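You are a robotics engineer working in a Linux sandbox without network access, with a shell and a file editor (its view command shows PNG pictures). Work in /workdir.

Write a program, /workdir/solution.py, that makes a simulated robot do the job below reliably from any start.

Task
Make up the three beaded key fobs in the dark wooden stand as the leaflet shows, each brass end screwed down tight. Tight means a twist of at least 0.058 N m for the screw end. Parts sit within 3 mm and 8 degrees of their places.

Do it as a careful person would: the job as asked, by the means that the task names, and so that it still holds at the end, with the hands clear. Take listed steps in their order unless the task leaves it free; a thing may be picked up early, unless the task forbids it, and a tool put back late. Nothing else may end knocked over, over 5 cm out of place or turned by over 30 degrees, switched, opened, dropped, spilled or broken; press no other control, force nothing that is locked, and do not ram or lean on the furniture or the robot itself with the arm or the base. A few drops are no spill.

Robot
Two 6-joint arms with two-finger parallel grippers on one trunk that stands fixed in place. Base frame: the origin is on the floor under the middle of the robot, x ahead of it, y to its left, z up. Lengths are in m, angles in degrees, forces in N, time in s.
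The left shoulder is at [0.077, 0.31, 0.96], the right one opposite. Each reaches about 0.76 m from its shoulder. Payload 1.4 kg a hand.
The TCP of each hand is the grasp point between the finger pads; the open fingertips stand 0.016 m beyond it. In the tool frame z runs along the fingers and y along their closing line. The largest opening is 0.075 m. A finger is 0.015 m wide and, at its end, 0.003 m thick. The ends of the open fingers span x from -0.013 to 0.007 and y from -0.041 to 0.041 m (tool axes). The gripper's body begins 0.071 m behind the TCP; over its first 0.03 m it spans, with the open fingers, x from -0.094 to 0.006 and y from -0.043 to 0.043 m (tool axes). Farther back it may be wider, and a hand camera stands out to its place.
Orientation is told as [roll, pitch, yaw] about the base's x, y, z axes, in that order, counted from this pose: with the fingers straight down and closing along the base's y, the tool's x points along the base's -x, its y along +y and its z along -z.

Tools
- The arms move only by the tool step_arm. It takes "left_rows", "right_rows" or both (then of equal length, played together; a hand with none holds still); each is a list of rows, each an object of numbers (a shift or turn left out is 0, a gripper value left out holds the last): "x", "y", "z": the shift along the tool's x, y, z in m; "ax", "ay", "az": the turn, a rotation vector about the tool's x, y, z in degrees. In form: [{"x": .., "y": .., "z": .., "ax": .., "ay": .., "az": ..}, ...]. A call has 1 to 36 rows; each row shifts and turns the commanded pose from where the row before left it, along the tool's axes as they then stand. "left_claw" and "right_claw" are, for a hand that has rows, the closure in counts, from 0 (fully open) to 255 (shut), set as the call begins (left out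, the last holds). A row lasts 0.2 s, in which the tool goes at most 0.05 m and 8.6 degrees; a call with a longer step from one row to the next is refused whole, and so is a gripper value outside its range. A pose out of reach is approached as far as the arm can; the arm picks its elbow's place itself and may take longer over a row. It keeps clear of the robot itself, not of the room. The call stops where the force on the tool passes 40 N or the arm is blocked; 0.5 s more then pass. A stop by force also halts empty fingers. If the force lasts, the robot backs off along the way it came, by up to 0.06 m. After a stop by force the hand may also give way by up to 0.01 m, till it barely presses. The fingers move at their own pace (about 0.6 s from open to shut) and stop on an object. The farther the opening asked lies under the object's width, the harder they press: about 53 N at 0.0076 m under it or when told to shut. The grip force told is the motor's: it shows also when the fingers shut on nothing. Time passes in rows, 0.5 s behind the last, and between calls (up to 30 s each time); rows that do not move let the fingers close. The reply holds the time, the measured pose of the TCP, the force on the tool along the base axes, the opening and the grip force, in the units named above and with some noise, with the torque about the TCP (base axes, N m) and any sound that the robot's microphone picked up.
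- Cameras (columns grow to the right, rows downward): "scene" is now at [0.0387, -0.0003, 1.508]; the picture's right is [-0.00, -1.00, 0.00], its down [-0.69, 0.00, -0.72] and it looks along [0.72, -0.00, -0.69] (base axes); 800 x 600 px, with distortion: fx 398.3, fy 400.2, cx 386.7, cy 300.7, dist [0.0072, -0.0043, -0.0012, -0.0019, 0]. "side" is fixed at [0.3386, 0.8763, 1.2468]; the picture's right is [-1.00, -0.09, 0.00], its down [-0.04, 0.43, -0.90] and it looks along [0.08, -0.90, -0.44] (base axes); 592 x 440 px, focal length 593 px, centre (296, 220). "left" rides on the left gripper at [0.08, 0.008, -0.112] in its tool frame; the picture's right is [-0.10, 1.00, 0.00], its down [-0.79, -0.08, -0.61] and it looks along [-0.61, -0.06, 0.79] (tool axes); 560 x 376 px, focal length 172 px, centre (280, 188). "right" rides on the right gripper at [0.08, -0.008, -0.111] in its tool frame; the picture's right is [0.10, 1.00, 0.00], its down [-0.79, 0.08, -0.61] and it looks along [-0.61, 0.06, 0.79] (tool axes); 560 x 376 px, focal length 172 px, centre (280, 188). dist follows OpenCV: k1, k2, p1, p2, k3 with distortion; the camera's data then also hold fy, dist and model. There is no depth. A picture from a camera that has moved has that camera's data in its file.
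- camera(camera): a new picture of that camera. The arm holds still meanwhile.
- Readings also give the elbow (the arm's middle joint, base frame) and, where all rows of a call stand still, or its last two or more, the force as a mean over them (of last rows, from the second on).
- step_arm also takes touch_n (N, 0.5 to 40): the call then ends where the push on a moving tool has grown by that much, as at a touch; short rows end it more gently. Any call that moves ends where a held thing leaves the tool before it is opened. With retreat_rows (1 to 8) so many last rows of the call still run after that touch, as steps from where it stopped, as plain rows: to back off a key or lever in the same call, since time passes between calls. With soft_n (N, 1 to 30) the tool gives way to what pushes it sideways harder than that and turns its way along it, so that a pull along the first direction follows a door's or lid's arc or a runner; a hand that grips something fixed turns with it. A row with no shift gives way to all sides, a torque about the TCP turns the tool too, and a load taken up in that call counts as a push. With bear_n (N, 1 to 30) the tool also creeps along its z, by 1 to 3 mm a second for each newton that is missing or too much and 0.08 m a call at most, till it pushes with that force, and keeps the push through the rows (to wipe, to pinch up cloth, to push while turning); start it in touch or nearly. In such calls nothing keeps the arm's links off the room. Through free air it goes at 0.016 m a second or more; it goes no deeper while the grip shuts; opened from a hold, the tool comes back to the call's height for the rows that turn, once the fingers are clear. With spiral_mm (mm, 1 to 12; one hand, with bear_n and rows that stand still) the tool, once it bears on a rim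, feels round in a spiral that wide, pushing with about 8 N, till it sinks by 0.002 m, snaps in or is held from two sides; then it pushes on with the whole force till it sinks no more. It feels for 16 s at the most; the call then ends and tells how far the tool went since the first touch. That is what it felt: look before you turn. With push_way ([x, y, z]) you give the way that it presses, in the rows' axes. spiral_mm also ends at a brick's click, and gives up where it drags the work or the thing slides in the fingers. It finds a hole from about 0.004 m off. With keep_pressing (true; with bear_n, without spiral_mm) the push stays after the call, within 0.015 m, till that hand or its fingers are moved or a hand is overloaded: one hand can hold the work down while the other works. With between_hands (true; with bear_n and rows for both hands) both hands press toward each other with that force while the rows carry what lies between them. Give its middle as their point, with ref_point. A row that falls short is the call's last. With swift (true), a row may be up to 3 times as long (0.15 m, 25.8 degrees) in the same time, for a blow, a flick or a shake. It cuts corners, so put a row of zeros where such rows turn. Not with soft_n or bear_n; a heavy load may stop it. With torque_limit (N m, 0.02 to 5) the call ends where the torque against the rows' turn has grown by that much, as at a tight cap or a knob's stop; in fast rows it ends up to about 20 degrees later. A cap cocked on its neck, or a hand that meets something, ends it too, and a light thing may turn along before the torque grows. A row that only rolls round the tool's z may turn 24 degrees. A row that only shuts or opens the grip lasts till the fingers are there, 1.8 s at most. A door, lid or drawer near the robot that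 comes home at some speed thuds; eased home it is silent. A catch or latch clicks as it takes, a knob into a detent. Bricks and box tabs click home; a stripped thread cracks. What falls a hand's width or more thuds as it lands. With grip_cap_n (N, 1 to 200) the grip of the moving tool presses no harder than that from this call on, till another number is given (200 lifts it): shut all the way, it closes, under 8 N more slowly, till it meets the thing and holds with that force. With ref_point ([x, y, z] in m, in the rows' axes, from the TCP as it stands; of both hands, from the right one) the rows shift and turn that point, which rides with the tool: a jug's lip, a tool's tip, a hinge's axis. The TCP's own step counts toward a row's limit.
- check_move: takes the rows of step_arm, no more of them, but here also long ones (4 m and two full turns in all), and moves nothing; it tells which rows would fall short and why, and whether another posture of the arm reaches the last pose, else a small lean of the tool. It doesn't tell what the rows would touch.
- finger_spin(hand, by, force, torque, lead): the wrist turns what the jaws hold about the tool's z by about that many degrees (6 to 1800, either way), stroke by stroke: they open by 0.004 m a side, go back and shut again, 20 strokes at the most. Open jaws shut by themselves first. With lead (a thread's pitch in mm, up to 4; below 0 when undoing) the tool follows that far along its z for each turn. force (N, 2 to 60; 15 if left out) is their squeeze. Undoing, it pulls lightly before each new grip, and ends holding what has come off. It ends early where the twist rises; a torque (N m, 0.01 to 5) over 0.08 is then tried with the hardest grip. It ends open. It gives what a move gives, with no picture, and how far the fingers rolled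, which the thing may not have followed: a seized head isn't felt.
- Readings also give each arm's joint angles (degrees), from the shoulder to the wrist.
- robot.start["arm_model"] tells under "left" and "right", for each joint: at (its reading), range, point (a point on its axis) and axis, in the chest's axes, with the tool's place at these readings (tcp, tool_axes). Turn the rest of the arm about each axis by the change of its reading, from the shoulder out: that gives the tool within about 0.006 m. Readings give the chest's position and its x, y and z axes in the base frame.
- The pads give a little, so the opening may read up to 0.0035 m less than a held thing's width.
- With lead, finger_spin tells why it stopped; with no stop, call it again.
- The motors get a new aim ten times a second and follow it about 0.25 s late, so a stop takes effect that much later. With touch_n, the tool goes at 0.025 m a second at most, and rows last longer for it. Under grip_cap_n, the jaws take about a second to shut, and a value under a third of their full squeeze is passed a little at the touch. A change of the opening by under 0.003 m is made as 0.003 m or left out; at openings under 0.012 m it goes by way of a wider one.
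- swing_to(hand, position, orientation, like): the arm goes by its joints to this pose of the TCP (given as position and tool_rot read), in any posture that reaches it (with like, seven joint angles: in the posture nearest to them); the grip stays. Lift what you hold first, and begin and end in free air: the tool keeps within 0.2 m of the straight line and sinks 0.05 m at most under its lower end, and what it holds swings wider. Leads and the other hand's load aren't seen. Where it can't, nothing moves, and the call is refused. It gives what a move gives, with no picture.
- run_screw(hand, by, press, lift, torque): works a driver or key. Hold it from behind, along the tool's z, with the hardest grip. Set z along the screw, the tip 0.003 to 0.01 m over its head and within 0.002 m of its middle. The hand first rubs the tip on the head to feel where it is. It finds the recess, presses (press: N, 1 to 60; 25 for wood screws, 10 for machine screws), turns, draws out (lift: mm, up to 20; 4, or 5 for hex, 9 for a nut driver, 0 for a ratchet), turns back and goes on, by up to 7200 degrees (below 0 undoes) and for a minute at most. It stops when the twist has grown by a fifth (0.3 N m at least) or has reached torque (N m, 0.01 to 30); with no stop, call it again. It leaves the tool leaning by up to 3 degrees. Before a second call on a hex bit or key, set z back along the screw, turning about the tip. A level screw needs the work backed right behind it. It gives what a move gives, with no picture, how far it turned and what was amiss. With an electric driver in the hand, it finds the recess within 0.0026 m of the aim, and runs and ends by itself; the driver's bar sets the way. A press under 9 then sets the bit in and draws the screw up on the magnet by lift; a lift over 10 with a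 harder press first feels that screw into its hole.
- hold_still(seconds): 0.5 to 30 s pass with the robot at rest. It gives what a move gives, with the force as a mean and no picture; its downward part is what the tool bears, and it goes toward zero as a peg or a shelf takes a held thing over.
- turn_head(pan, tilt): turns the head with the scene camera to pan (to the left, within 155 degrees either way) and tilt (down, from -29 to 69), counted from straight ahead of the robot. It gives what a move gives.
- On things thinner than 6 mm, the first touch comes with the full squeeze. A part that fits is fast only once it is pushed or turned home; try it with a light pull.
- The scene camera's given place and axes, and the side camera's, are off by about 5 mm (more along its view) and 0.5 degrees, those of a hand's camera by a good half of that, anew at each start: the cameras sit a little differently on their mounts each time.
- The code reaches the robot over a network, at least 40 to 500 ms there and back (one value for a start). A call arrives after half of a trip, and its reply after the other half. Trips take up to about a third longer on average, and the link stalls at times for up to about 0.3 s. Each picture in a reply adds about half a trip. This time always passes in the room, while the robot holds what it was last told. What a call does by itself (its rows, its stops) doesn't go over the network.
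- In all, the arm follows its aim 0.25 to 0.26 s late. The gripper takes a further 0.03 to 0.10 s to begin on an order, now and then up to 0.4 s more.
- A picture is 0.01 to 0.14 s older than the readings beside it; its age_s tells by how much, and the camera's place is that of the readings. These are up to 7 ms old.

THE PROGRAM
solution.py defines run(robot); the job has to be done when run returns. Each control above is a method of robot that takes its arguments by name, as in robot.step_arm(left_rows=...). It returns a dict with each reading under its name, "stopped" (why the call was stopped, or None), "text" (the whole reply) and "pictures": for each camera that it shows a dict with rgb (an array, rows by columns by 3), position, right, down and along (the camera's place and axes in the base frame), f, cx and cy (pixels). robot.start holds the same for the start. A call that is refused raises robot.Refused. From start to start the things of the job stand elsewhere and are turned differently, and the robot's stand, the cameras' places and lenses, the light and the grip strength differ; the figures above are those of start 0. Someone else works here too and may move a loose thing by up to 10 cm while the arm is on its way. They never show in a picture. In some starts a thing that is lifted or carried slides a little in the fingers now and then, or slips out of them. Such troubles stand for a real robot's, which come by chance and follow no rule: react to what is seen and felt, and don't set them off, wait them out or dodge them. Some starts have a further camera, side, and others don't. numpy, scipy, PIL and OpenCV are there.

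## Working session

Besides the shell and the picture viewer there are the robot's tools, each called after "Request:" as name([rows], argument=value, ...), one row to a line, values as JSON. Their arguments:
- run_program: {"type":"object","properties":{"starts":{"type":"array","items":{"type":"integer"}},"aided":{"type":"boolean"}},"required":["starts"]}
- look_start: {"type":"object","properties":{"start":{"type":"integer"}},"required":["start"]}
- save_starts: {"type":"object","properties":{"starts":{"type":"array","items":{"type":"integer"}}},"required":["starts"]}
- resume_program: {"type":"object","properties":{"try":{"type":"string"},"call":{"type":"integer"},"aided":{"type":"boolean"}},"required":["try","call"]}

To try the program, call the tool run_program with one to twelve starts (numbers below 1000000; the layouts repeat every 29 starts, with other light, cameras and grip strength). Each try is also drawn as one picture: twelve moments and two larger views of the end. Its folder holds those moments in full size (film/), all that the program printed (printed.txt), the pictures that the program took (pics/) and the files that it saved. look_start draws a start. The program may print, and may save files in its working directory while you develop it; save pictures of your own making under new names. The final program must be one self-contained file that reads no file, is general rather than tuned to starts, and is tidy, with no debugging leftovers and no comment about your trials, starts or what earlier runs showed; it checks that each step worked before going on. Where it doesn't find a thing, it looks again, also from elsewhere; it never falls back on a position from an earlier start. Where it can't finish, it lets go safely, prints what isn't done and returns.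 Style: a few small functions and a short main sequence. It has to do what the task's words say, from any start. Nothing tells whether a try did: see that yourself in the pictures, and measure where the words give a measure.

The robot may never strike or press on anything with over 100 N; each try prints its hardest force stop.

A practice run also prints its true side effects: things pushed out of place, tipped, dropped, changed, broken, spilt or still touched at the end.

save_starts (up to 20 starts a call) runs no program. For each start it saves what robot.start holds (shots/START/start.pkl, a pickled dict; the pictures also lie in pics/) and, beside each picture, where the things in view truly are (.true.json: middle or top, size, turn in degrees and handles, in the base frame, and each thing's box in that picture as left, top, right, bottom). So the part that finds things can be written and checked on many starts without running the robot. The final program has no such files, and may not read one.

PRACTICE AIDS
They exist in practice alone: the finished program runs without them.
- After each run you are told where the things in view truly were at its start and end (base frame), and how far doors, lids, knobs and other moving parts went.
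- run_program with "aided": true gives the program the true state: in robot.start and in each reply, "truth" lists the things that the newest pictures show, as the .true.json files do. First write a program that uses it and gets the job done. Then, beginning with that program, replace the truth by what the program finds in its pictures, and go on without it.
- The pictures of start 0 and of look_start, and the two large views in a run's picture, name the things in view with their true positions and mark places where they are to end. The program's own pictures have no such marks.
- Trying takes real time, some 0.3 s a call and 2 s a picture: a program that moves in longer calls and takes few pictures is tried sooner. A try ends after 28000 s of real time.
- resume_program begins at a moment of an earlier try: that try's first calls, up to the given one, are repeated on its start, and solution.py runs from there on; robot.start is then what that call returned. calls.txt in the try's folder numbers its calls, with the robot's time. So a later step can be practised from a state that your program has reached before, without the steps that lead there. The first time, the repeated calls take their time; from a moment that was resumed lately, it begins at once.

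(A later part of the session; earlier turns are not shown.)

```bash
cd /workdir; ls; ls dev runs v; cat dev/kin.py; cat dev/geo.py
```

```text
dev
pics
runs
shots
solution.py
start0
v
dev:
base0.py
cal2.py
e1.py
e2.py
e3.py
fitkin.py
geo.py
grid.py
grid2.py
kin.py

runs:
002_start1
003_start0
004_start0
004_start11
005_start0

v:
a.png
a.py
b.png
cal0.pkl
cal11.pkl
leaf.py
import numpy as np, cv2, pickle, os, time
from scipy.spatial.transform import Rotation as Rot
np.set_printoptions(precision=4,suppress=True,linewidth=200)
R0 = np.diag([-1.0, 1.0, -1.0])
EX, EY, EZ = np.eye(3)
def rotv(v): return cv2.Rodrigues(np.asarray(v, float))[0]
def logv(R): return Rot.from_matrix(R).as_rotvec()
def rpy(r, p, y): return Rot.from_euler('xyz', [r, p, y], degrees=True).as_matrix() @ R0
def aim(heading, tilt): return rpy(0, -tilt, heading)
SIGN = {'left': 1.0, 'right': -1.0}
def base_of(s): return np.array([0.06, 0.3 * s, 0.96])
def chain(s):
    pts = np.array([[0, 0, 0], [.02, 0, 0], [.02, 0, .264], [-.04, 0, .509], [-.04, 0, .583], [-.04, 0, .583]]) + base_of(s)
    axes = np.array([-s * EZ, EY, EY, EY, -s * EX, EY])
    return pts, axes, base_of(s) + [0.004, -s * 0.1663, 0.583], np.array([EX, s * EZ, -s * EY]).T
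def fk(s, q, full=False):
    pts, axes, tcp, T = chain(s)
    R, t = np.eye(3), np.zeros(3); P, A = [], []
    for j in range(6):
        P.append(R @ pts[j] + t); A.append(R @ axes[j])
        Rj = rotv(axes[j] * q[j])
        t = t + R @ (pts[j] - Rj @ pts[j]); R = R @ Rj
    if full: return R @ tcp + t, R @ T, np.array(P), np.array(A)
    return R @ tcp + t, R @ T
LIM = np.radians([[-148, 173], [-88, 118], [2, 175], [-88, 88], [2, 178], [-118, 118]])
def ik(s, p, R):
    w = p - 0.1663 * R[:, 2] - 0.044 * R[:, 0] - base_of(s)
    az = np.arctan2(w[1], w[0])
    M = rotv(-EZ * az) @ R @ chain(s)[3].T
    b = -s * np.arccos(np.clip(M[1, 1], -1, 1)); sg = -s
    th = np.arctan2(sg * M[0, 1], sg * M[2, 1]) % (2 * np.pi); q7 = np.arctan2(sg * M[1, 0], -sg * M[1, 2])
    x, z = np.hypot(w[0], w[1]) - 0.02 - 0.074 * np.sin(th), w[2] - 0.074 * np.cos(th)
    l1, l2, off = 0.264, np.hypot(0.06, 0.245), np.arctan2(0.06, 0.245)
    c = (x * x + z * z - l1 * l1 - l2 * l2) / (2 * l1 * l2)
    if abs(c) > 1: return None
    e = np.arccos(c); q2 = np.arctan2(x, z) - np.arctan2(l2 * np.sin(e), l1 + l2 * np.cos(e))
    q = np.array([-s * az, q2, e + off, th - q2 - e - off, abs(b), q7])
    return q if np.all((q > LIM[:, 0]) & (q < LIM[:, 1])) else None
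LOG = []
class Arm:
    def __init__(a, robot, side):
        a.robot, a.side, a.s = robot, side, SIGN[side]
        a.read(robot.start)
    def read(a, r):
        a.r = r
        a.p = np.array(r[a.side + '_position']); a.R = rpy(*r[a.side + '_tool_rot'])
        a.q = np.radians(np.delete(r[a.side + '_joint angles'], 2))
        a.f = np.array(r[a.side + '_force']); a.gap = r[a.side + '_finger_gap']
    def rows(a, poses):
        out, p, R = [], a.p, a.R
        for p1, R1 in poses:
            out.append(dict(zip(['x', 'y', 'z', 'ax', 'ay', 'az'], map(float, [*(R.T @ (p1 - p)), *np.degrees(logv(R.T @ R1))]))))
            p, R = p1, R1
        return out
    def send(a, rows, claw=None, **kw):
        for k in range(0, len(rows), 36):
            arg = {a.side + '_rows': rows[k:k + 36]}
            if claw is not None: arg[a.side + '_claw'] = int(claw)
            r = a.robot.step_arm(**arg, **kw); a.read(r)
        extra = [l for l in r['text'].split('\n') if not l.startswith(('left_', 'right_', 'time_s', 'chest', 'head')) and 'joints allow' not in l]
        if extra: print('   TEXT', extra)
        return r
    def go(a, p, R=None, claw=None, step=0.03, turn=6.0, still=0, joint=False, quiet=False, **kw):
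        p = np.array(p, float); R = a.R if R is None else R
        q1 = ik(a.s, p, R)
        if q1 is None: print('UNREACHABLE', a.side, p); return None
        rv = logv(a.R.T @ R)
        n = max(1, int(np.ceil(max(np.linalg.norm(p - a.p) / step, np.degrees(np.linalg.norm(rv)) / turn))))
        if joint:
            n = int(n * 1.3) + 1
            poses = [fk(a.s, a.q + (q1 - a.q) * (i + 1) / n) for i in range(n)]
        else:
            poses = [(a.p + (p - a.p) * (i + 1) / n, a.R @ rotv(rv * (i + 1) / n)) for i in range(n)]
        r = a.send(a.rows(poses) + [{'x': 0.0}] * still, claw, **kw)
        if not quiet: print(a.side, 'cmd', p.round(4), 'err', ((a.p - p) * 1000).round(1), 'rot', np.degrees(logv(a.R @ R.T)).round(1), 'f', a.f, 'gap', a.gap, r['stopped'], 't', r['time_s'])
        return r
    def radial(a, p): return np.degrees(np.arctan2(p[1] - 0.3 * a.s, p[0] - 0.06))
def snap(arm, cam=None, tag=''):
    cam = cam or arm.side
    r = arm.robot.camera(camera=cam)
    LOG.append(dict(pic=r['pictures'][cam], cam=cam, tag=tag, read={k: v for k, v in arm.r.items() if k != 'pictures'}, truth=r.get('truth')))
    with open('log.pkl', 'ab') as f: pickle.dump(LOG[-1], f)
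    return LOG[-1]
def load(path):
    out = []
    with open(path, 'rb') as f:
        while True:
            try: out.append(pickle.load(f))
            except EOFError: return out
import numpy as np, cv2, pickle, json, glob
from scipy.spatial.transform import Rotation as Rot
np.set_printoptions(precision=4,suppress=True,linewidth=200)
def project(p, X):
    X=np.asarray(X,float); d=X-p['position']
    z=d@p['along']; x=d@p['right']/z; y=d@p['down']/z
    if 'dist' in p:
        k1,k2,p1,p2,k3=p['dist']; r=x*x+y*y; g=1+k1*r+k2*r*r+k3*r**3
        x,y=x*g+2*p1*x*y+p2*(r+2*x*x), y*g+p1*(r+2*y*y)+2*p2*x*y
    return np.stack([p['cx']+p['f']*x,p['cy']+p.get('fy',p['f'])*y],-1)
def ortho(p,x0,x1,y0,y1,z,res):
    xs=np.arange(x1,x0,-res); ys=np.arange(y1,y0,-res)
    X=np.stack(np.broadcast_arrays(xs[:,None],ys[None,:],z),-1)
    uv=project(p,X).astype(np.float32)
    return cv2.remap(p['rgb'],uv[...,0],uv[...,1],cv2.INTER_CUBIC)
def truth(i):
    th={}
    for f in glob.glob(f'/workdir/shots/{i}/pics/*.true.json'):
        for t in json.load(open(f))['things']: th[(t['name'],tuple(t['centre']))]=t
    return list(th.values())
def start(i): return pickle.load(open(f'/workdir/shots/{i}/start.pkl','rb'))
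```

```bash
cd /workdir; cat dev/grid.py; cat dev/grid2.py; cat dev/fitkin.py; cat dev/cal2.py; cat solution.py | tail -60
```

```text
from kin import *
from scipy import ndimage as ndi
def sample(img, uv):
    uv = np.asarray(uv, np.float32); sh = uv.shape[:-1]; flat = uv.reshape(-1, 2); n = len(flat)
    pad = np.zeros((-(-n // 1024) * 1024, 2), np.float32); pad[:n] = flat
    out = cv2.remap(img, pad.reshape(-1, 1024, 2), None, cv2.INTER_LINEAR, borderMode=cv2.BORDER_REPLICATE)
    return out.reshape((-1,) + img.shape[2:])[:n].reshape(sh + img.shape[2:])
def ridges(rgb):
    img = rgb.astype(np.float32); g = np.log(img.mean(2) + 10)
    s = 1.0
    gx, gy = ndi.gaussian_filter(g, s, order=(0, 1)), ndi.gaussian_filter(g, s, order=(1, 0))
    xx, yy, xy = (ndi.gaussian_filter(g, s, order=o) for o in ((0, 2), (2, 0), (1, 1)))
    root = np.hypot((xx - yy) / 2, xy); lam = (xx + yy) / 2 - root
    ang = 0.5 * np.arctan2(-2 * xy, yy - xx); nx, ny = np.cos(ang), np.sin(ang)
    t = -(gx * nx + gy * ny) / np.minimum(lam, -1e-6)
    soft = cv2.GaussianBlur(img, (0, 0), 1.5)
    rough = ndi.maximum_filter(np.hypot(gx, gy), 5)
    chroma = (soft.max(2) - soft.min(2)) / (soft.mean(2) + 1)
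    ok = (lam < -0.006) & (np.abs(t) < 0.55) & (rough < 0.075) & (chroma < 0.35) & (soft.mean(2) > 45)
    ok[:3] = ok[-3:] = False; ok[:, :3] = ok[:, -3:] = False
    w = np.where(ok, -lam, 0)
    c2, s2 = cv2.GaussianBlur(w * np.cos(2 * ang), (0, 0), 2.5), cv2.GaussianBlur(w * np.sin(2 * ang), (0, 0), 2.5)
    lab, n = ndi.label(ok, np.ones((3, 3))); ok &= np.bincount(lab.ravel())[lab] >= 4
    v, u = np.nonzero(ok)
    a = 0.5 * np.arctan2(s2, c2)[ok]
    return np.stack([u + (t * nx)[ok], v + (t * ny)[ok]], 1), np.stack([np.cos(a), np.sin(a)], 1), -lam[ok]
F, CX, CY = 172.5, 279.5, 187.5
def camR(p): 
    U, _, V = np.linalg.svd(np.array([p['right'], p['down'], p['along']]).T); return U @ V
def rays(uv, f=F): return np.c_[(uv[:, 0] - CX) / f, (uv[:, 1] - CY) / f, np.ones(len(uv))]
def orient(uv, nrm, w, R, c, z0):
    d = rays(uv); n = np.cross(d, np.c_[-nrm[:, 1], nrm[:, 0], np.zeros(len(uv))]); n /= np.linalg.norm(n, axis=1)[:, None]
    dw = d @ R.T; X = c + dw * ((z0 - c[2]) / np.minimum(dw[:, 2], -1e-3))[:, None]
    keep = (np.linalg.norm(X - c, axis=1) < 0.36) & (dw[:, 2] < -0.2)
    n, w = n[keep], np.minimum(w[keep], 0.02)
    for sc in (0.12, 0.08, 0.05, 0.04, 0.03, 0.03):
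        m = n @ R.T; ax = (np.abs(m[:, 1]) < np.abs(m[:, 0])).astype(int); e = m[np.arange(len(m)), ax]
        J = np.cross(m, np.eye(3)[ax]); ww = w / (1 + (e / sc) ** 2) ** 2
        R = rotv(-np.linalg.solve(J.T @ (J * ww[:, None]) + 1e-3 * np.eye(3), J.T @ (ww * e))) @ R
    return R, keep
def families(uv, nrm, R):
    d = rays(uv); n = np.cross(d, np.c_[-nrm[:, 1], nrm[:, 0], np.zeros(len(uv))]); n /= np.linalg.norm(n, axis=1)[:, None]
    m = np.abs(n @ R.T)
    return (m[:, 1] > m[:, 0]).astype(int), m[:, :2].min(1) < 0.15
def phase(uv, nrm, w, R, h0, pitch):
    ax, ok = families(uv, nrm, R); dw = rays(uv) @ R.T
    ok &= dw[:, 2] < -0.3 * np.linalg.norm(dw, axis=1)
    xy = dw[ok, :2] / -dw[ok, 2:]; ax, w = ax[ok], np.minimum(w[ok], 0.02)
    hs = h0 + np.arange(-0.025, 0.025, 0.0004)
    S = np.array([np.exp(2j * np.pi * np.outer(hs, xy[ax == k, k]) / pitch) @ w[ax == k] for k in (0, 1)])
    i = np.abs(S).sum(0).argmax()
    return hs[i], -np.angle(S[:, i]) / (2 * np.pi) * pitch, np.abs(S[:, i]) / w.sum()
def refine(uv, nrm, w, R, c, pitch, scales=(3, 2, 1.2, 0.8, 0.6, 0.5, 0.5)):
    ax, ok = families(uv, nrm, R); d = rays(uv)[ok]; ax, w = ax[ok], np.minimum(w[ok], 0.02) / 0.02; idx = np.arange(len(d))
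    for sc in scales:
        dw = d @ R.T; t = -c[2] / np.minimum(dw[:, 2], -1e-3); X = c + dw * t[:, None]
        k = np.round(X[idx, ax] / pitch) * pitch
        E = np.eye(3)[ax]; n = E * c[2] + np.outer(k - c[ax], EZ)
        px = F / np.linalg.norm((n @ R)[:, :2], axis=1)
        e = (n * dw).sum(1) * px
        J = np.c_[np.cross(dw, n), -E[:, :2] * dw[:, 2:], dw[idx, ax]] * px[:, None]
        spacing = np.abs(pitch * dw[:, 2]) * px
        ww = w / (1 + (e / sc) ** 2) ** 2 * (spacing > 7) * (t * np.linalg.norm(dw, axis=1) < 0.4)
        H = J.T @ (J * ww[:, None]); dx = -np.linalg.solve(H + np.eye(6), J.T @ (ww * e))
        R = rotv(dx[:3]) @ R; c = c + dx[3:]
    use = (spacing > 7) & (t * np.linalg.norm(dw, axis=1) < 0.4)
    inl = use & (np.abs(e) < 0.7)
    return R, c, H, inl, use, uv[ok], ax, k
TILE = 0.1
LINES = np.array([0, 0.254, 0.507, 0.76, 1.0]) * TILE
def nearest_line(x):
    base = np.floor(x / TILE) * TILE
    return base + LINES[np.abs((x - base)[:, None] - LINES).argmin(1)]
def orient2(uv, nrm, w, R, h):
    ax, _ = families(uv, nrm, R); d = rays(uv); d /= np.linalg.norm(d, axis=1)[:, None]
    near = (d @ R.T)[:, 2] < -h / 0.45
    N, W, A = [], [], []
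    px = np.round(uv).astype(int)
    for a in (0, 1):
        m = np.zeros((376, 560), np.uint8); sel = near & (ax == a); m[px[sel, 1], px[sel, 0]] = 1
        lab = ndi.label(cv2.dilate(m, np.ones((2, 2), np.uint8)), np.ones((3, 3)))[0][px[:, 1], px[:, 0]] * sel
        for k in np.nonzero(np.bincount(lab)[1:] >= 9)[0] + 1:
            P = d[lab == k]; ev, V = np.linalg.eigh(P.T @ P)
            if np.sqrt(max(ev[0], 0) / len(P)) < 0.4 / F: N.append(V[:, 0]); W.append(min(np.sqrt(ev[1]) * F / 0.35, 200)); A.append(1 - a)
    if len(N) < 6: return R
    N, W, A = np.array(N), np.array(W), np.array(A); idx = np.arange(len(N))
    for sc in (20, 10, 6, 4, 3, 2, 2, 1.5, 1.5, 1.5):
        m = N @ R.T; e = m[idx, A] * W; J = np.cross(m, np.eye(3)[A]) * W[:, None]; ww = 1 / (1 + (e / sc) ** 2)
        R = rotv(-np.linalg.solve(J.T @ (J * ww[:, None]) + 100 * np.eye(3), J.T @ (ww * e))) @ R
    return R
def refine2(uv, nrm, w, R, c, scales=(3, 2, 2, 1.5, 1.2, 1, 0.8, 0.7, 0.7, 0.7)):
    ax, ok = families(uv, nrm, R); d = rays(uv)[ok]; ax, w = ax[ok], np.minimum(w[ok], 0.02) / 0.02; idx = np.arange(len(d))
    for sc in scales:
        dw = d @ R.T; t = -c[2] / np.minimum(dw[:, 2], -1e-3); X = c + dw * t[:, None]
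        k = nearest_line(X[idx, ax])
        E = np.eye(3)[ax]; n = E * c[2] + np.outer(k - c[ax], EZ)
        px = F / np.linalg.norm((n @ R)[:, :2], axis=1)
        e = (n * dw).sum(1) * px
        J = np.c_[np.cross(dw, n), -E[:, :2] * dw[:, 2:], dw[idx, ax]] * px[:, None]
        use = (np.abs(0.025 * dw[:, 2]) * px > 6) & (t * np.linalg.norm(dw, axis=1) < 0.45) & (dw[:, 2] < 0)
        ww = w / (1 + (e / sc) ** 2) ** 2 * use
        H = J.T @ (J * ww[:, None]); dx = -np.linalg.solve(H + np.eye(6), J.T @ (ww * e))
        R = rotv(dx[:3]) @ R; c = c + dx[3:]
    return dict(R=R, c=c, H=H, score=ww.sum(), tot=(w * use).sum(), e=e, ww=ww, ax=ax, k=k, uv=uv[ok], use=use)
def lock(p, z0=0.741):
    uv, nrm, w = ridges(p['rgb']); c = p['position']; R = camR(p)
    R = orient2(uv, nrm, w, R, c[2] - z0); R = orient2(uv, nrm, w, R, c[2] - z0)
    h, ph, q = phase(uv, nrm, w, R, c[2] - z0, 0.025)
    f = refine(uv, nrm, w, R, np.array([*ph, h]), 0.025, scales=(3, 2, 2, 2, 1.5, 1.5))
    R1, c1 = f[0], f[1]
    ax, ok = families(uv, nrm, R1); dw = rays(uv) @ R1.T; X = c1 + dw * (-c1[2] / np.minimum(dw[:, 2], -1e-3))[:, None]
    for a in (0, 1):
        x = X[:, a] / 0.025; sel = ok & (ax == a) & (np.abs(x - np.round(x)) < 0.1) & (dw[:, 2] < -0.3)
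        k = np.round(x[sel]).astype(int) % 4
        c1[a] -= 0.025 * np.argmax(np.bincount(k, w[sel], 4) / (np.bincount(k, minlength=4) + 5))
    out = refine2(uv, nrm, w, R1, c1); out['R1'] = R
    return out
from grid import *
VV, UU = np.mgrid[:376, :560].astype(np.float32)
RAYS = np.stack([(UU - CX) / F, (VV - CY) / F, np.ones_like(UU)], -1)
def grid_points(rgb, R, h):
    """Points on the mat's lines: rays, which way the line runs, and weight."""
    img = cv2.GaussianBlur(rgb.astype(np.float32), (0, 0), 0.7); grey = img.mean(2)
    soft = cv2.GaussianBlur(img, (0, 0), 2.0); level = soft.mean(2) + 8
    fine = (grey - cv2.medianBlur(grey, 5)) / level
    log = np.log(soft + 8)
    rough = ndi.maximum_filter(np.abs(cv2.Sobel(log, -1, 1, 0)).max(2) + np.abs(cv2.Sobel(log, -1, 0, 1)).max(2), 3) / 8
    world = RAYS @ R.T.astype(np.float32)
    ok = (rough < 0.035) & (soft[..., 0] - soft[..., 2] < 0.28 * level) & (level > 35) & (-world[..., 2] > h / 0.45 * np.linalg.norm(world, axis=2))
    ok[:3] = ok[-3:] = False; ok[:, :3] = ok[:, -3:] = False
    fine = (grey - cv2.GaussianBlur(grey, (0, 0), 2.0)) / level * ok
    out = []
    for a in (0, 1):
        v = R[1 - a].astype(np.float32)
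        t = v[:2] - RAYS[..., :2] * v[2]; t /= np.linalg.norm(t, axis=2, keepdims=True) + 1e-9
        tx, ty = np.ascontiguousarray(t[..., 0]), np.ascontiguousarray(t[..., 1])
        m = sum(cv2.remap(fine, UU + k * tx, VV + k * ty, cv2.INTER_LINEAR) for k in np.arange(-9, 9.1, 1.5, dtype=np.float32)) / 13
        lo, hi = (cv2.remap(m, UU - k * ty, VV + k * tx, cv2.INTER_CUBIC) for k in (-1, 1))
        floor = max(0.003, -np.percentile(m[ok], 10)) if ok.any() else 1
        sel = ok & (m > floor) & (m > lo) & (m > hi)
        off = 0.5 * (hi - lo)[sel] / (2 * m - lo - hi)[sel]
        uv = np.c_[UU[sel] - off * ty[sel], VV[sel] + off * tx[sel]]
        out.append((uv, np.minimum(m[sel] / floor - 0.7, 2.0), m[sel]))
    return out
def vanish(pts, R, a, span=9.0):
    uv, w, _ = pts[a]; d = rays(uv) @ R.T; d /= np.linalg.norm(d, axis=1)[:, None]
    best = np.zeros(2)
    for step, n, width in ((0.75, int(span / 0.75), 1.6 / F), (0.2, 4, 1.0 / F)):
        g = np.radians(np.arange(-n, n + 1) * step); cand = best + np.stack(np.meshgrid(g, g), -1).reshape(-1, 2); sc = []
        for s, z in cand:
            phi = np.arctan2(d[:, a] - s * d[:, 1 - a], -(d[:, 2] - z * d[:, 1 - a]))
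            hist = np.bincount(((phi + 3.2) / width * 2).astype(int), w); hist = np.convolve(hist, [1, 2, 1])
            sc.append((np.diff(hist[::1]) ** 2).sum())
        best = cand[np.argmax(sc)]
    v = np.zeros(3); v[1 - a], v[a], v[2] = 1, *best
    return v / np.linalg.norm(v)
def fit_grid(pts, R, c, scales=(2, 1.5, 1.2, 1, 0.8, 0.7, 0.7), prior=None):
    d = rays(np.vstack([p[0] for p in pts])); w = np.concatenate([p[1] for p in pts]) / 2; ax = np.repeat([0, 1], [len(p[1]) for p in pts]); idx = np.arange(len(d))
    E = np.eye(3)[ax]; x = np.zeros(6); P = np.eye(6) if prior is None else prior
    for sc in scales:
        dw = d @ R.T; t = -c[2] / np.minimum(dw[:, 2], -1e-3)
        n = E * c[2] + np.outer(nearest_line(c[ax] + dw[idx, ax] * t) - c[ax], EZ)
        px = F / (np.linalg.norm((n @ R)[:, :2], axis=1) + 1e-9)
        e = (n * dw).sum(1) * px
        J = np.c_[np.cross(dw, n), -E[:, :2] * dw[:, 2:], dw[idx, ax]] * px[:, None]
        use = -0.025 * dw[:, 2] * px > 6
        ww = w / (1 + (e / sc) ** 2) ** 2 * use
        H = J.T @ (J * ww[:, None]); dx = -np.linalg.solve(H + P, J.T @ (ww * e) + P @ x)
        R = rotv(dx[:3]) @ R; c = c + dx[3:]; x += dx
    return dict(R=R, c=c, H=H, score=ww.sum(), tot=(w * use).sum())
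def lock2(p, z0=0.741):
    c = p['position']; R = camR(p); h0 = c[2] - z0
    pts = grid_points(p['rgb'], R, h0)
    vy, vx = vanish(pts, R, 0), vanish(pts, R, 1)
    U, _, V = np.linalg.svd(np.array([vx, vy, np.cross(vx, vy)])); R = R1 = U @ V @ R
    pts = grid_points(p['rgb'], R, h0)
    hs = h0 + np.arange(-0.025, 0.02, 0.0004); S = []
    for a in (0, 1):
        dw = rays(pts[a][0]) @ R.T
        S.append(np.exp(2j * np.pi / 0.025 * np.outer(hs, dw[:, a] / -dw[:, 2])) @ pts[a][1])
    i = np.abs(S).sum(0).argmax(); c1 = np.array([*(-np.angle(np.array(S)[:, i]) / (2 * np.pi) * 0.025), hs[i]])
    f = fit_grid(pts, R, c1, (3, 3, 2, 2, 2, 1.5, 1.5)); R, c1 = f['R'], f['c']
    for a in (0, 1):
        dw = rays(pts[a][0]) @ R.T; x = (c1[a] - c1[2] * dw[:, a] / dw[:, 2]) / 0.025; sel = np.abs(x - np.round(x)) < 0.07
        k = np.round(x[sel]).astype(int) % 4
        c1[a] -= 0.025 * np.argmax(np.bincount(k, pts[a][2][sel] ** 2, 4) / (np.bincount(k, minlength=4) + 15))
    f = fit_grid(pts, R, c1); f['R1'] = R1
    return f
from grid2 import *
from scipy.optimize import least_squares
def mount(l):
    s=SIGN[l['cam']]; r=l['read']; p=np.array(r[l['cam']+'_position']); R=rpy(*r[l['cam']+'_tool_rot'])
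    return R.T@(l['pic']['position']-p), R.T@camR(l['pic'])
def levers(s,q):
    p,R,P,A=fk(s,q,True)
    ms=[(1,0.5*(P[1]+P[2]),1.2),(2,0.5*(P[2]+P[3]),1.0),(3,0.5*(P[3]+P[4]),0.45),(4,P[4]+0.03*R[:,2],0.4),(5,P[4]+0.08*R[:,2]+0.005*R[:,0],0.6)]
    return np.array([sum(A[j]@np.cross(X-P[j],[0,0,-9.8*m]) for k,X,m in ms if k>=j) for j in range(6)])
def prep(L):
    for side in SIGN:
        M=[mount(l) for l in L if l['cam']==side]
        mp=np.mean([m[0] for m in M],0); mR=Rot.from_matrix([m[1] for m in M]).mean().as_matrix()
        prev=None
        for l in L:
            if l['cam']!=side: continue
            s=SIGN[side]; R=camR(l['pic'])@mR.T; p=l['pic']['position']-R@mp
            l['q']=ik(s,p,R); l['tau']=levers(s,l['q']); l['mp'],l['mR']=mp,mR
            l['dir']=np.sign(l['q']-prev) if prev is not None else np.zeros(6); prev=l['q']
def run(st,use_dir=False,use_tau=True,show=True):
    L=pickle.load(open(f'v/cal{st}.pkl','rb')); prep(L)
    g0=np.median([(l['fit']['c'][:2]-l['pic']['position'][:2])%0.1 for l in L],0)
    G=[]
    for l in L:
        f=l['fit']; c=f['c'].copy(); c[:2]-=g0; c[:2]-=np.round((c[:2]-l['pic']['position'][:2])/0.1)*0.1; l['c']=c
        if np.abs(c[:2]-l['pic']['position'][:2]).max()<0.0125 and f['score']/f['tot']>0.5: G.append(l)
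    def res(x,raw=False):
        out=[]
        for l in G:
            k=0 if l['cam']=='left' else 1; y=x[4+24*k:28+24*k]
            q=l['q']+y[:6]+y[6:12]*l['tau']*use_tau+y[12:18]*l['dir']*use_dir
            p,R=fk(SIGN[l['cam']],q); c=p+R@(l['mp']+y[18:21]); Rc=R@l['mR']@rotv(y[21:24])
            cm=(l['c']-[0.5,0,0])*(1+x[3])+[0.5,0,0.741]+x[:3]
            out.append(np.r_[logv(l['fit']['R']@Rc.T)/np.radians(0.1),(cm-c)/0.0005])
        if raw: return np.array(out)
        sg=np.r_[[0.02]*4,np.tile(np.r_[[0.1]*6,[0.03]*6,[0.01]*6,[0.003]*3,[0.006]*3],2)]
        return np.r_[np.ravel(out),x/sg]
    r=least_squares(res,np.zeros(52),loss='soft_l1'); x=r.x; E=res(x,True)*[0.1,0.1,0.1,0.5,0.5,0.5]
    print(st,len(G),'dir',use_dir,'tau',use_tau,'rms',np.sqrt((E**2).mean(0)).round(2),'g',x[:4])
    if show:
      for k in (0,1):
        y=x[4+24*k:28+24*k]; print('  off',np.degrees(y[:6]).round(2),'comp deg/Nm',np.degrees(y[6:12]).round(2),'dir',np.degrees(y[12:18]).round(2),'mount',(y[18:21]*1000).round(1),np.degrees(y[21:]).round(2))
    return G,E
if __name__=='__main__':
    for st in (0,11):
        run(st,False,False); run(st); G,E=run(st,True)
    print(np.array([l['tau'] for l in G])[::6].round(2))
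from fitkin import *
import grid2
from geo import truth
def fitu(pts,R,c,pitch,scales=(2,1.5,1.2,1.0,1.0,1.0)):
    d=rays(np.vstack([p[0] for p in pts])); w=np.concatenate([p[1] for p in pts])/2; ax=np.repeat([0,1],[len(p[1]) for p in pts]); idx=np.arange(len(d)); E=np.eye(3)[ax]
    for sc in scales:
        dw=d@R.T; t=-c[2]/np.minimum(dw[:,2],-1e-3); x=c[ax]+dw[idx,ax]*t; k=np.round(x/pitch[ax])*pitch[ax]
        n=E*c[2]+np.outer(k-c[ax],EZ); px=F/np.linalg.norm((n@R)[:,:2],axis=1); e=(n*dw).sum(1)*px
        J=np.c_[np.cross(dw,n),-E[:,:2]*dw[:,2:],dw[idx,ax]]*px[:,None]; use=(-0.025*dw[:,2]*px>6); ww=w/(1+(e/sc)**2)**2*use
        H=J.T@(J*ww[:,None]); dx=-np.linalg.solve(H+np.eye(6),J.T@(ww*e)); R=rotv(dx[:3])@R; c=c+dx[3:]
    return dict(R=R,c=c,score=ww.sum(),tot=(w*use).sum(),H=H)
def good(st):
  L=pickle.load(open(f'v/cal{st}.pkl','rb')); prep(L)
  g0=np.median([(l['fit']['c'][:2]-l['pic']['position'][:2])%0.1 for l in L],0); G=[]
  for l in L:
    f=l['fit']; c=f['c'].copy(); c[:2]-=np.round((c[:2]-g0-l['pic']['position'][:2])/0.1)*0.1
    if np.abs(c[:2]-g0-l['pic']['position'][:2]).max()<0.0125 and f['score']/f['tot']>0.5:
        l['pts']=grid_points(l['pic']['rgb'],f['R'],c[2]); l['c0']=c; G.append(l)
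  return G,g0
if __name__=='__main__':
  for st in (0,11):
    G,g0=good(st)
    for ratio in (1.0,1.01,1.015,1.02,1.025,1.03):
        pitch=np.array([0.025*ratio,0.025]); print(ratio,sum(fitu(l['pts'],l['fit']['R'],l['c0']*[ratio,1,1],pitch)['score'] for l in G).round())
    pitch=np.array([0.025*1.018,0.025])
    for l in G: l['f']=fitu(l['pts'],l['fit']['R'],l['c0']*[1.018,1,1],pitch,(2,2,2,1.5,1.5,1.2,1,1,1,1))
    A=[]
    for t in truth(st):
        col=t['name'].split()[0]
        if col not in('red','blue','green','orange'): continue
        X=np.array(t['centre']); X=np.r_[(X[0]+g0[0])*1.018-(X[0]-0.45)*0.025,X[1]/1.025+g0[1],0.010]; obs=[]
        for l in G:
            R,c=l['f']['R'],l['f']['c']; d=(X-c)@R
            if d[2]<0.05 or np.linalg.norm(d)>0.4: continue
            u,v=CX+F*d[0]/d[2],CY+F*d[1]/d[2]
            if not(15<u<545 and 15<v<360): continue
            im=l['pic']['rgb'].astype(float)+5; ch={'red':0,'orange':0,'green':1,'blue':2}[col]
            m=im[...,ch]/np.delete(im,ch,2).max(2)>(1.8 if ch==0 else 1.15); lab,n=ndi.label(ndi.binary_fill_holes(m)); ex=np.pi*(0.0085*F/d[2])**2
            for k in range(1,n+1):
                vv,uu=np.nonzero(lab==k)
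                if np.hypot(uu.mean()-u,vv.mean()-v)<0.015*F/d[2] and 0.7*ex<len(uu)<2.2*ex: obs.append((R,c,np.array([uu.mean(),vv.mean()])))
        if len(obs)<4: continue
        r=least_squares(lambda X:np.ravel([(lambda d:np.array([CX+F*d[0]/d[2],CY+F*d[1]/d[2]])-uv)((X-c)@R) for R,c,uv in obs]),X,loss='soft_l1')
        print(col,len(obs),t['centre'],r.x,np.median(np.abs(r.fun)).round(2)); A.append(np.r_[t['centre'],r.x])
    A=np.array(A); print('scale',[np.polyfit(A[:,3+a],A[:,a],1) for a in (0,1)])
    pickle.dump(G,open(f'v/G{st}.pkl','wb'))
class Arm:
    def __init__(a, robot, side):
        a.robot, a.side, a.s = robot, side, SIGN[side]
        a.read(robot.start)
    def read(a, r):
        a.r = r
        a.p = np.array(r[a.side + '_position']); a.R = rpy(*r[a.side + '_tool_rot'])
        a.q = np.radians(np.delete(r[a.side + '_joint angles'], 2))
        a.f = np.array(r[a.side + '_force']); a.gap = r[a.side + '_finger_gap']
    def rows(a, poses):
        out, p, R = [], a.p, a.R
        for p1, R1 in poses:
            out.append(dict(zip(['x', 'y', 'z', 'ax', 'ay', 'az'], map(float, [*(R.T @ (p1 - p)), *np.degrees(logv(R.T @ R1))]))))
            p, R = p1, R1
        return out
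    def send(a, rows, claw=None, **kw):
        for k in range(0, len(rows), 36):
            arg = {a.side + '_rows': rows[k:k + 36]}
            if claw is not None: arg[a.side + '_claw'] = int(claw)
            r = a.robot.step_arm(**arg, **kw); a.read(r)
        extra = [l for l in r['text'].split('\n') if not l.startswith(('left_', 'right_', 'time_s', 'chest', 'head')) and 'joints allow' not in l]
        if extra: print('   TEXT', extra)
        return r
    def go(a, p, R=None, claw=None, step=0.03, turn=6.0, still=0, joint=False, quiet=False, **kw):
        p = np.array(p, float); R = a.R if R is None else R
        q1 = ik(a.s, p, R)
        if q1 is None: print('UNREACHABLE', a.side, p); return None
        rv = logv(a.R.T @ R)
        n = max(1, int(np.ceil(max(np.linalg.norm(p - a.p) / step, np.degrees(np.linalg.norm(rv)) / turn))))
        if joint:
            n = int(n * 1.3) + 1
            poses = [fk(a.s, a.q + (q1 - a.q) * (i + 1) / n) for i in range(n)]
        else:
            poses = [(a.p + (p - a.p) * (i + 1) / n, a.R @ rotv(rv * (i + 1) / n)) for i in range(n)]
        r = a.send(a.rows(poses) + [{'x': 0.0}] * still, claw, **kw)
        if not quiet: print(a.side, 'cmd', p.round(4), 'err', ((a.p - p) * 1000).round(1), 'rot', np.degrees(logv(a.R @ R.T)).round(1), 'f', a.f, 'gap', a.gap, r['stopped'], 't', r['time_s'])
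        return r
    def radial(a, p): return np.degrees(np.arctan2(p[1] - 0.3 * a.s, p[0] - 0.06))
def snap(arm, cam=None, tag=''):
    cam = cam or arm.side
    r = arm.robot.camera(camera=cam)
    LOG.append(dict(pic=r['pictures'][cam], cam=cam, tag=tag, read={k: v for k, v in arm.r.items() if k != 'pictures'}, truth=r.get('truth')))
    with open('log.pkl', 'ab') as f: pickle.dump(LOG[-1], f)
    return LOG[-1]
def load(path):
    out = []
    with open(path, 'rb') as f:
        while True:
            try: out.append(pickle.load(f))
            except EOFError: return out
def run(robot):
    L, R = Arm(robot, 'left'), Arm(robot, 'right')
    for a in (L, R): a.go([0.22, 0.3 * a.s, 0.95], aim(0, 0), joint=True, quiet=True)
    a = R
    for p, h, t in [([0.55, -0.12, 0.88], 20, 35), ([0.5, -0.05, 0.9], 40, 25)]:
        p = np.array(p)
        a.go(p, aim(h, t), joint=True, quiet=True); snap(a, tag='now'); snap(a, tag='again')
        a.read(robot.hold_still(seconds=1.0)); snap(a, tag='held')
        for d in [EX, EX, -EX, -EX, EY, EY, -EY, -EY, EZ, EZ, -EZ, -EZ]:
            a.send([dict(zip('xyz', map(float, a.R.T @ d * 0.005)))] + [{'x': 0.0}] * 3); snap(a, tag=str(d))
```

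View /workdir/start0/pics/000_scene.png

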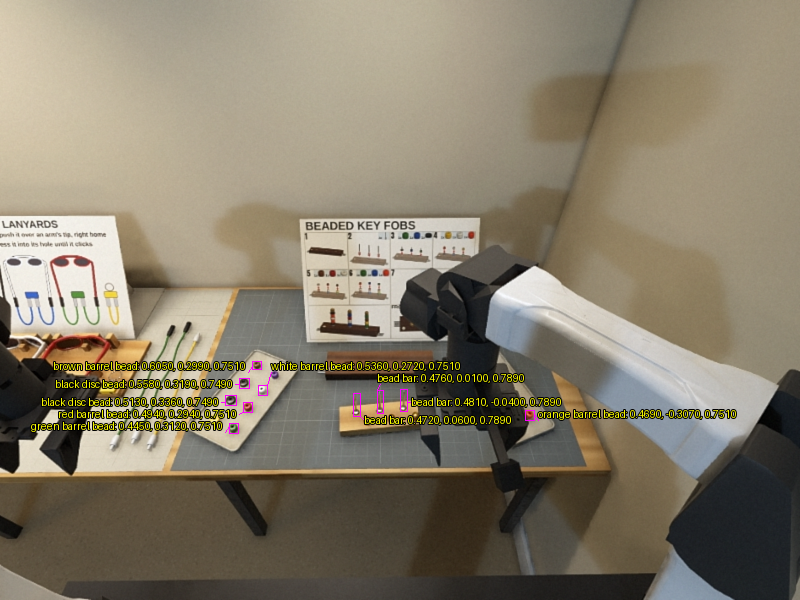

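```bash
cd /workdir; export OMP_NUM_THREADS=1; time python3 dev/cal2.py; ls runs/004_start0 runs/003_start0 runs/005_start0; cat dev/e2.py
```

```text
1.0 76228.0
1.01 83568.0
1.015 87175.0
1.02 90118.0
1.025 91939.0
1.03 91204.0
orange 5 [0.449, -0.261, 0.751] [ 0.4912 -0.167   0.012 ] 0.25
blue 12 [0.494, -0.246, 0.751] [ 0.5357 -0.1524  0.0123] 0.21
red 7 [0.494, 0.294, 0.751] [0.5351 0.3803 0.0128] 0.12
blue 17 [0.586, -0.204, 0.751] [ 0.6256 -0.1108  0.0124] 0.12
green 16 [0.537, -0.225, 0.751] [ 0.5779 -0.1314  0.0121] 0.2
scale [array([ 1.0186, -0.0514]), array([ 1.0139, -0.0916])]
1.0 85858.0
1.01 93057.0
1.015 96181.0
1.02 98451.0
1.025 99209.0
1.03 98340.0
orange 5 [0.493, -0.303, 0.751] [ 0.5872 -0.2094  0.0125] 0.12
orange 5 [0.521, -0.344, 0.751] [ 0.6148 -0.2499  0.0123] 0.18
blue 9 [0.535, -0.28, 0.751] [ 0.6282 -0.1862  0.0124] 0.21
red 11 [0.533, 0.234, 0.751] [0.6262 0.3211 0.0123] 0.17
blue 18 [0.616, -0.221, 0.751] [ 0.7085 -0.128   0.0122] 0.11
green 7 [0.482, 0.223, 0.751] [0.5765 0.311  0.0131] 0.09
green 15 [0.572, -0.251, 0.751] [ 0.6654 -0.1575  0.012 ] 0.13
scale [array([ 1.0131, -0.1018]), array([ 1.0119, -0.0913])]
runs/003_start0:
calls.txt
film
film.png
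log.pkl
pics
printed.txt
solution.py

runs/004_start0:
calls.txt
film
film.png
log.pkl
pics
printed.txt
solution.py

runs/005_start0:
calls.txt
film
film.png
log.pkl
pics
printed.txt
solution.py
def run(robot):
    t0 = time.time()
    L, R = Arm(robot, 'left'), Arm(robot, 'right')
    rng = np.random.default_rng(0)
    for a in (L, R):
        a.go([0.22, 0.3 * a.s, 0.95], aim(0, 0), joint=True)
    snap(R, 'scene', 'park')
    for a in (L, R):
        n = 0
        while n < 24:
            p = np.array([rng.uniform(0.42, 0.6), a.s * rng.uniform(-0.08, 0.25), rng.uniform(0.89, 0.93)])
            Rt = aim(a.radial(p) + rng.uniform(-25, 25), rng.uniform(10, 50))
            q = ik(a.s, p, Rt)
            if q is None or q[2] < np.radians(35) or abs(q[3]) > np.radians(80) or fk(a.s, q, True)[2][4][1] < -0.3: continue
            n += 1
            a.go(p, Rt, joint=True); snap(a, tag='cal')
        a.go([0.22, 0.3 * a.s, 0.95], aim(0, 0), joint=True)
    L.go([0.45, 0.02, 0.93], aim(-10, 30), joint=True); L.go([0.45, 0.02, 0.93], aim(-10, 30))
    for p, h, t in [([0.36, -0.1, 0.93], 70, 45), ([0.44, -0.07, 0.93], 80, 45)]:
        R.go(p, aim(h, t), joint=True); snap(R, tag='look')
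    L.go(L.p, claw=200, still=4); snap(R, tag='look'); snap(L, tag='own'); snap(L, 'side'); snap(L, 'scene')
    L.go(L.p, claw=255, still=4); snap(R, tag='look'); snap(L, tag='own')
    print('real', time.time() - t0)
real	0m11.741s
user	0m12.121s
sys	0m0.839s
```

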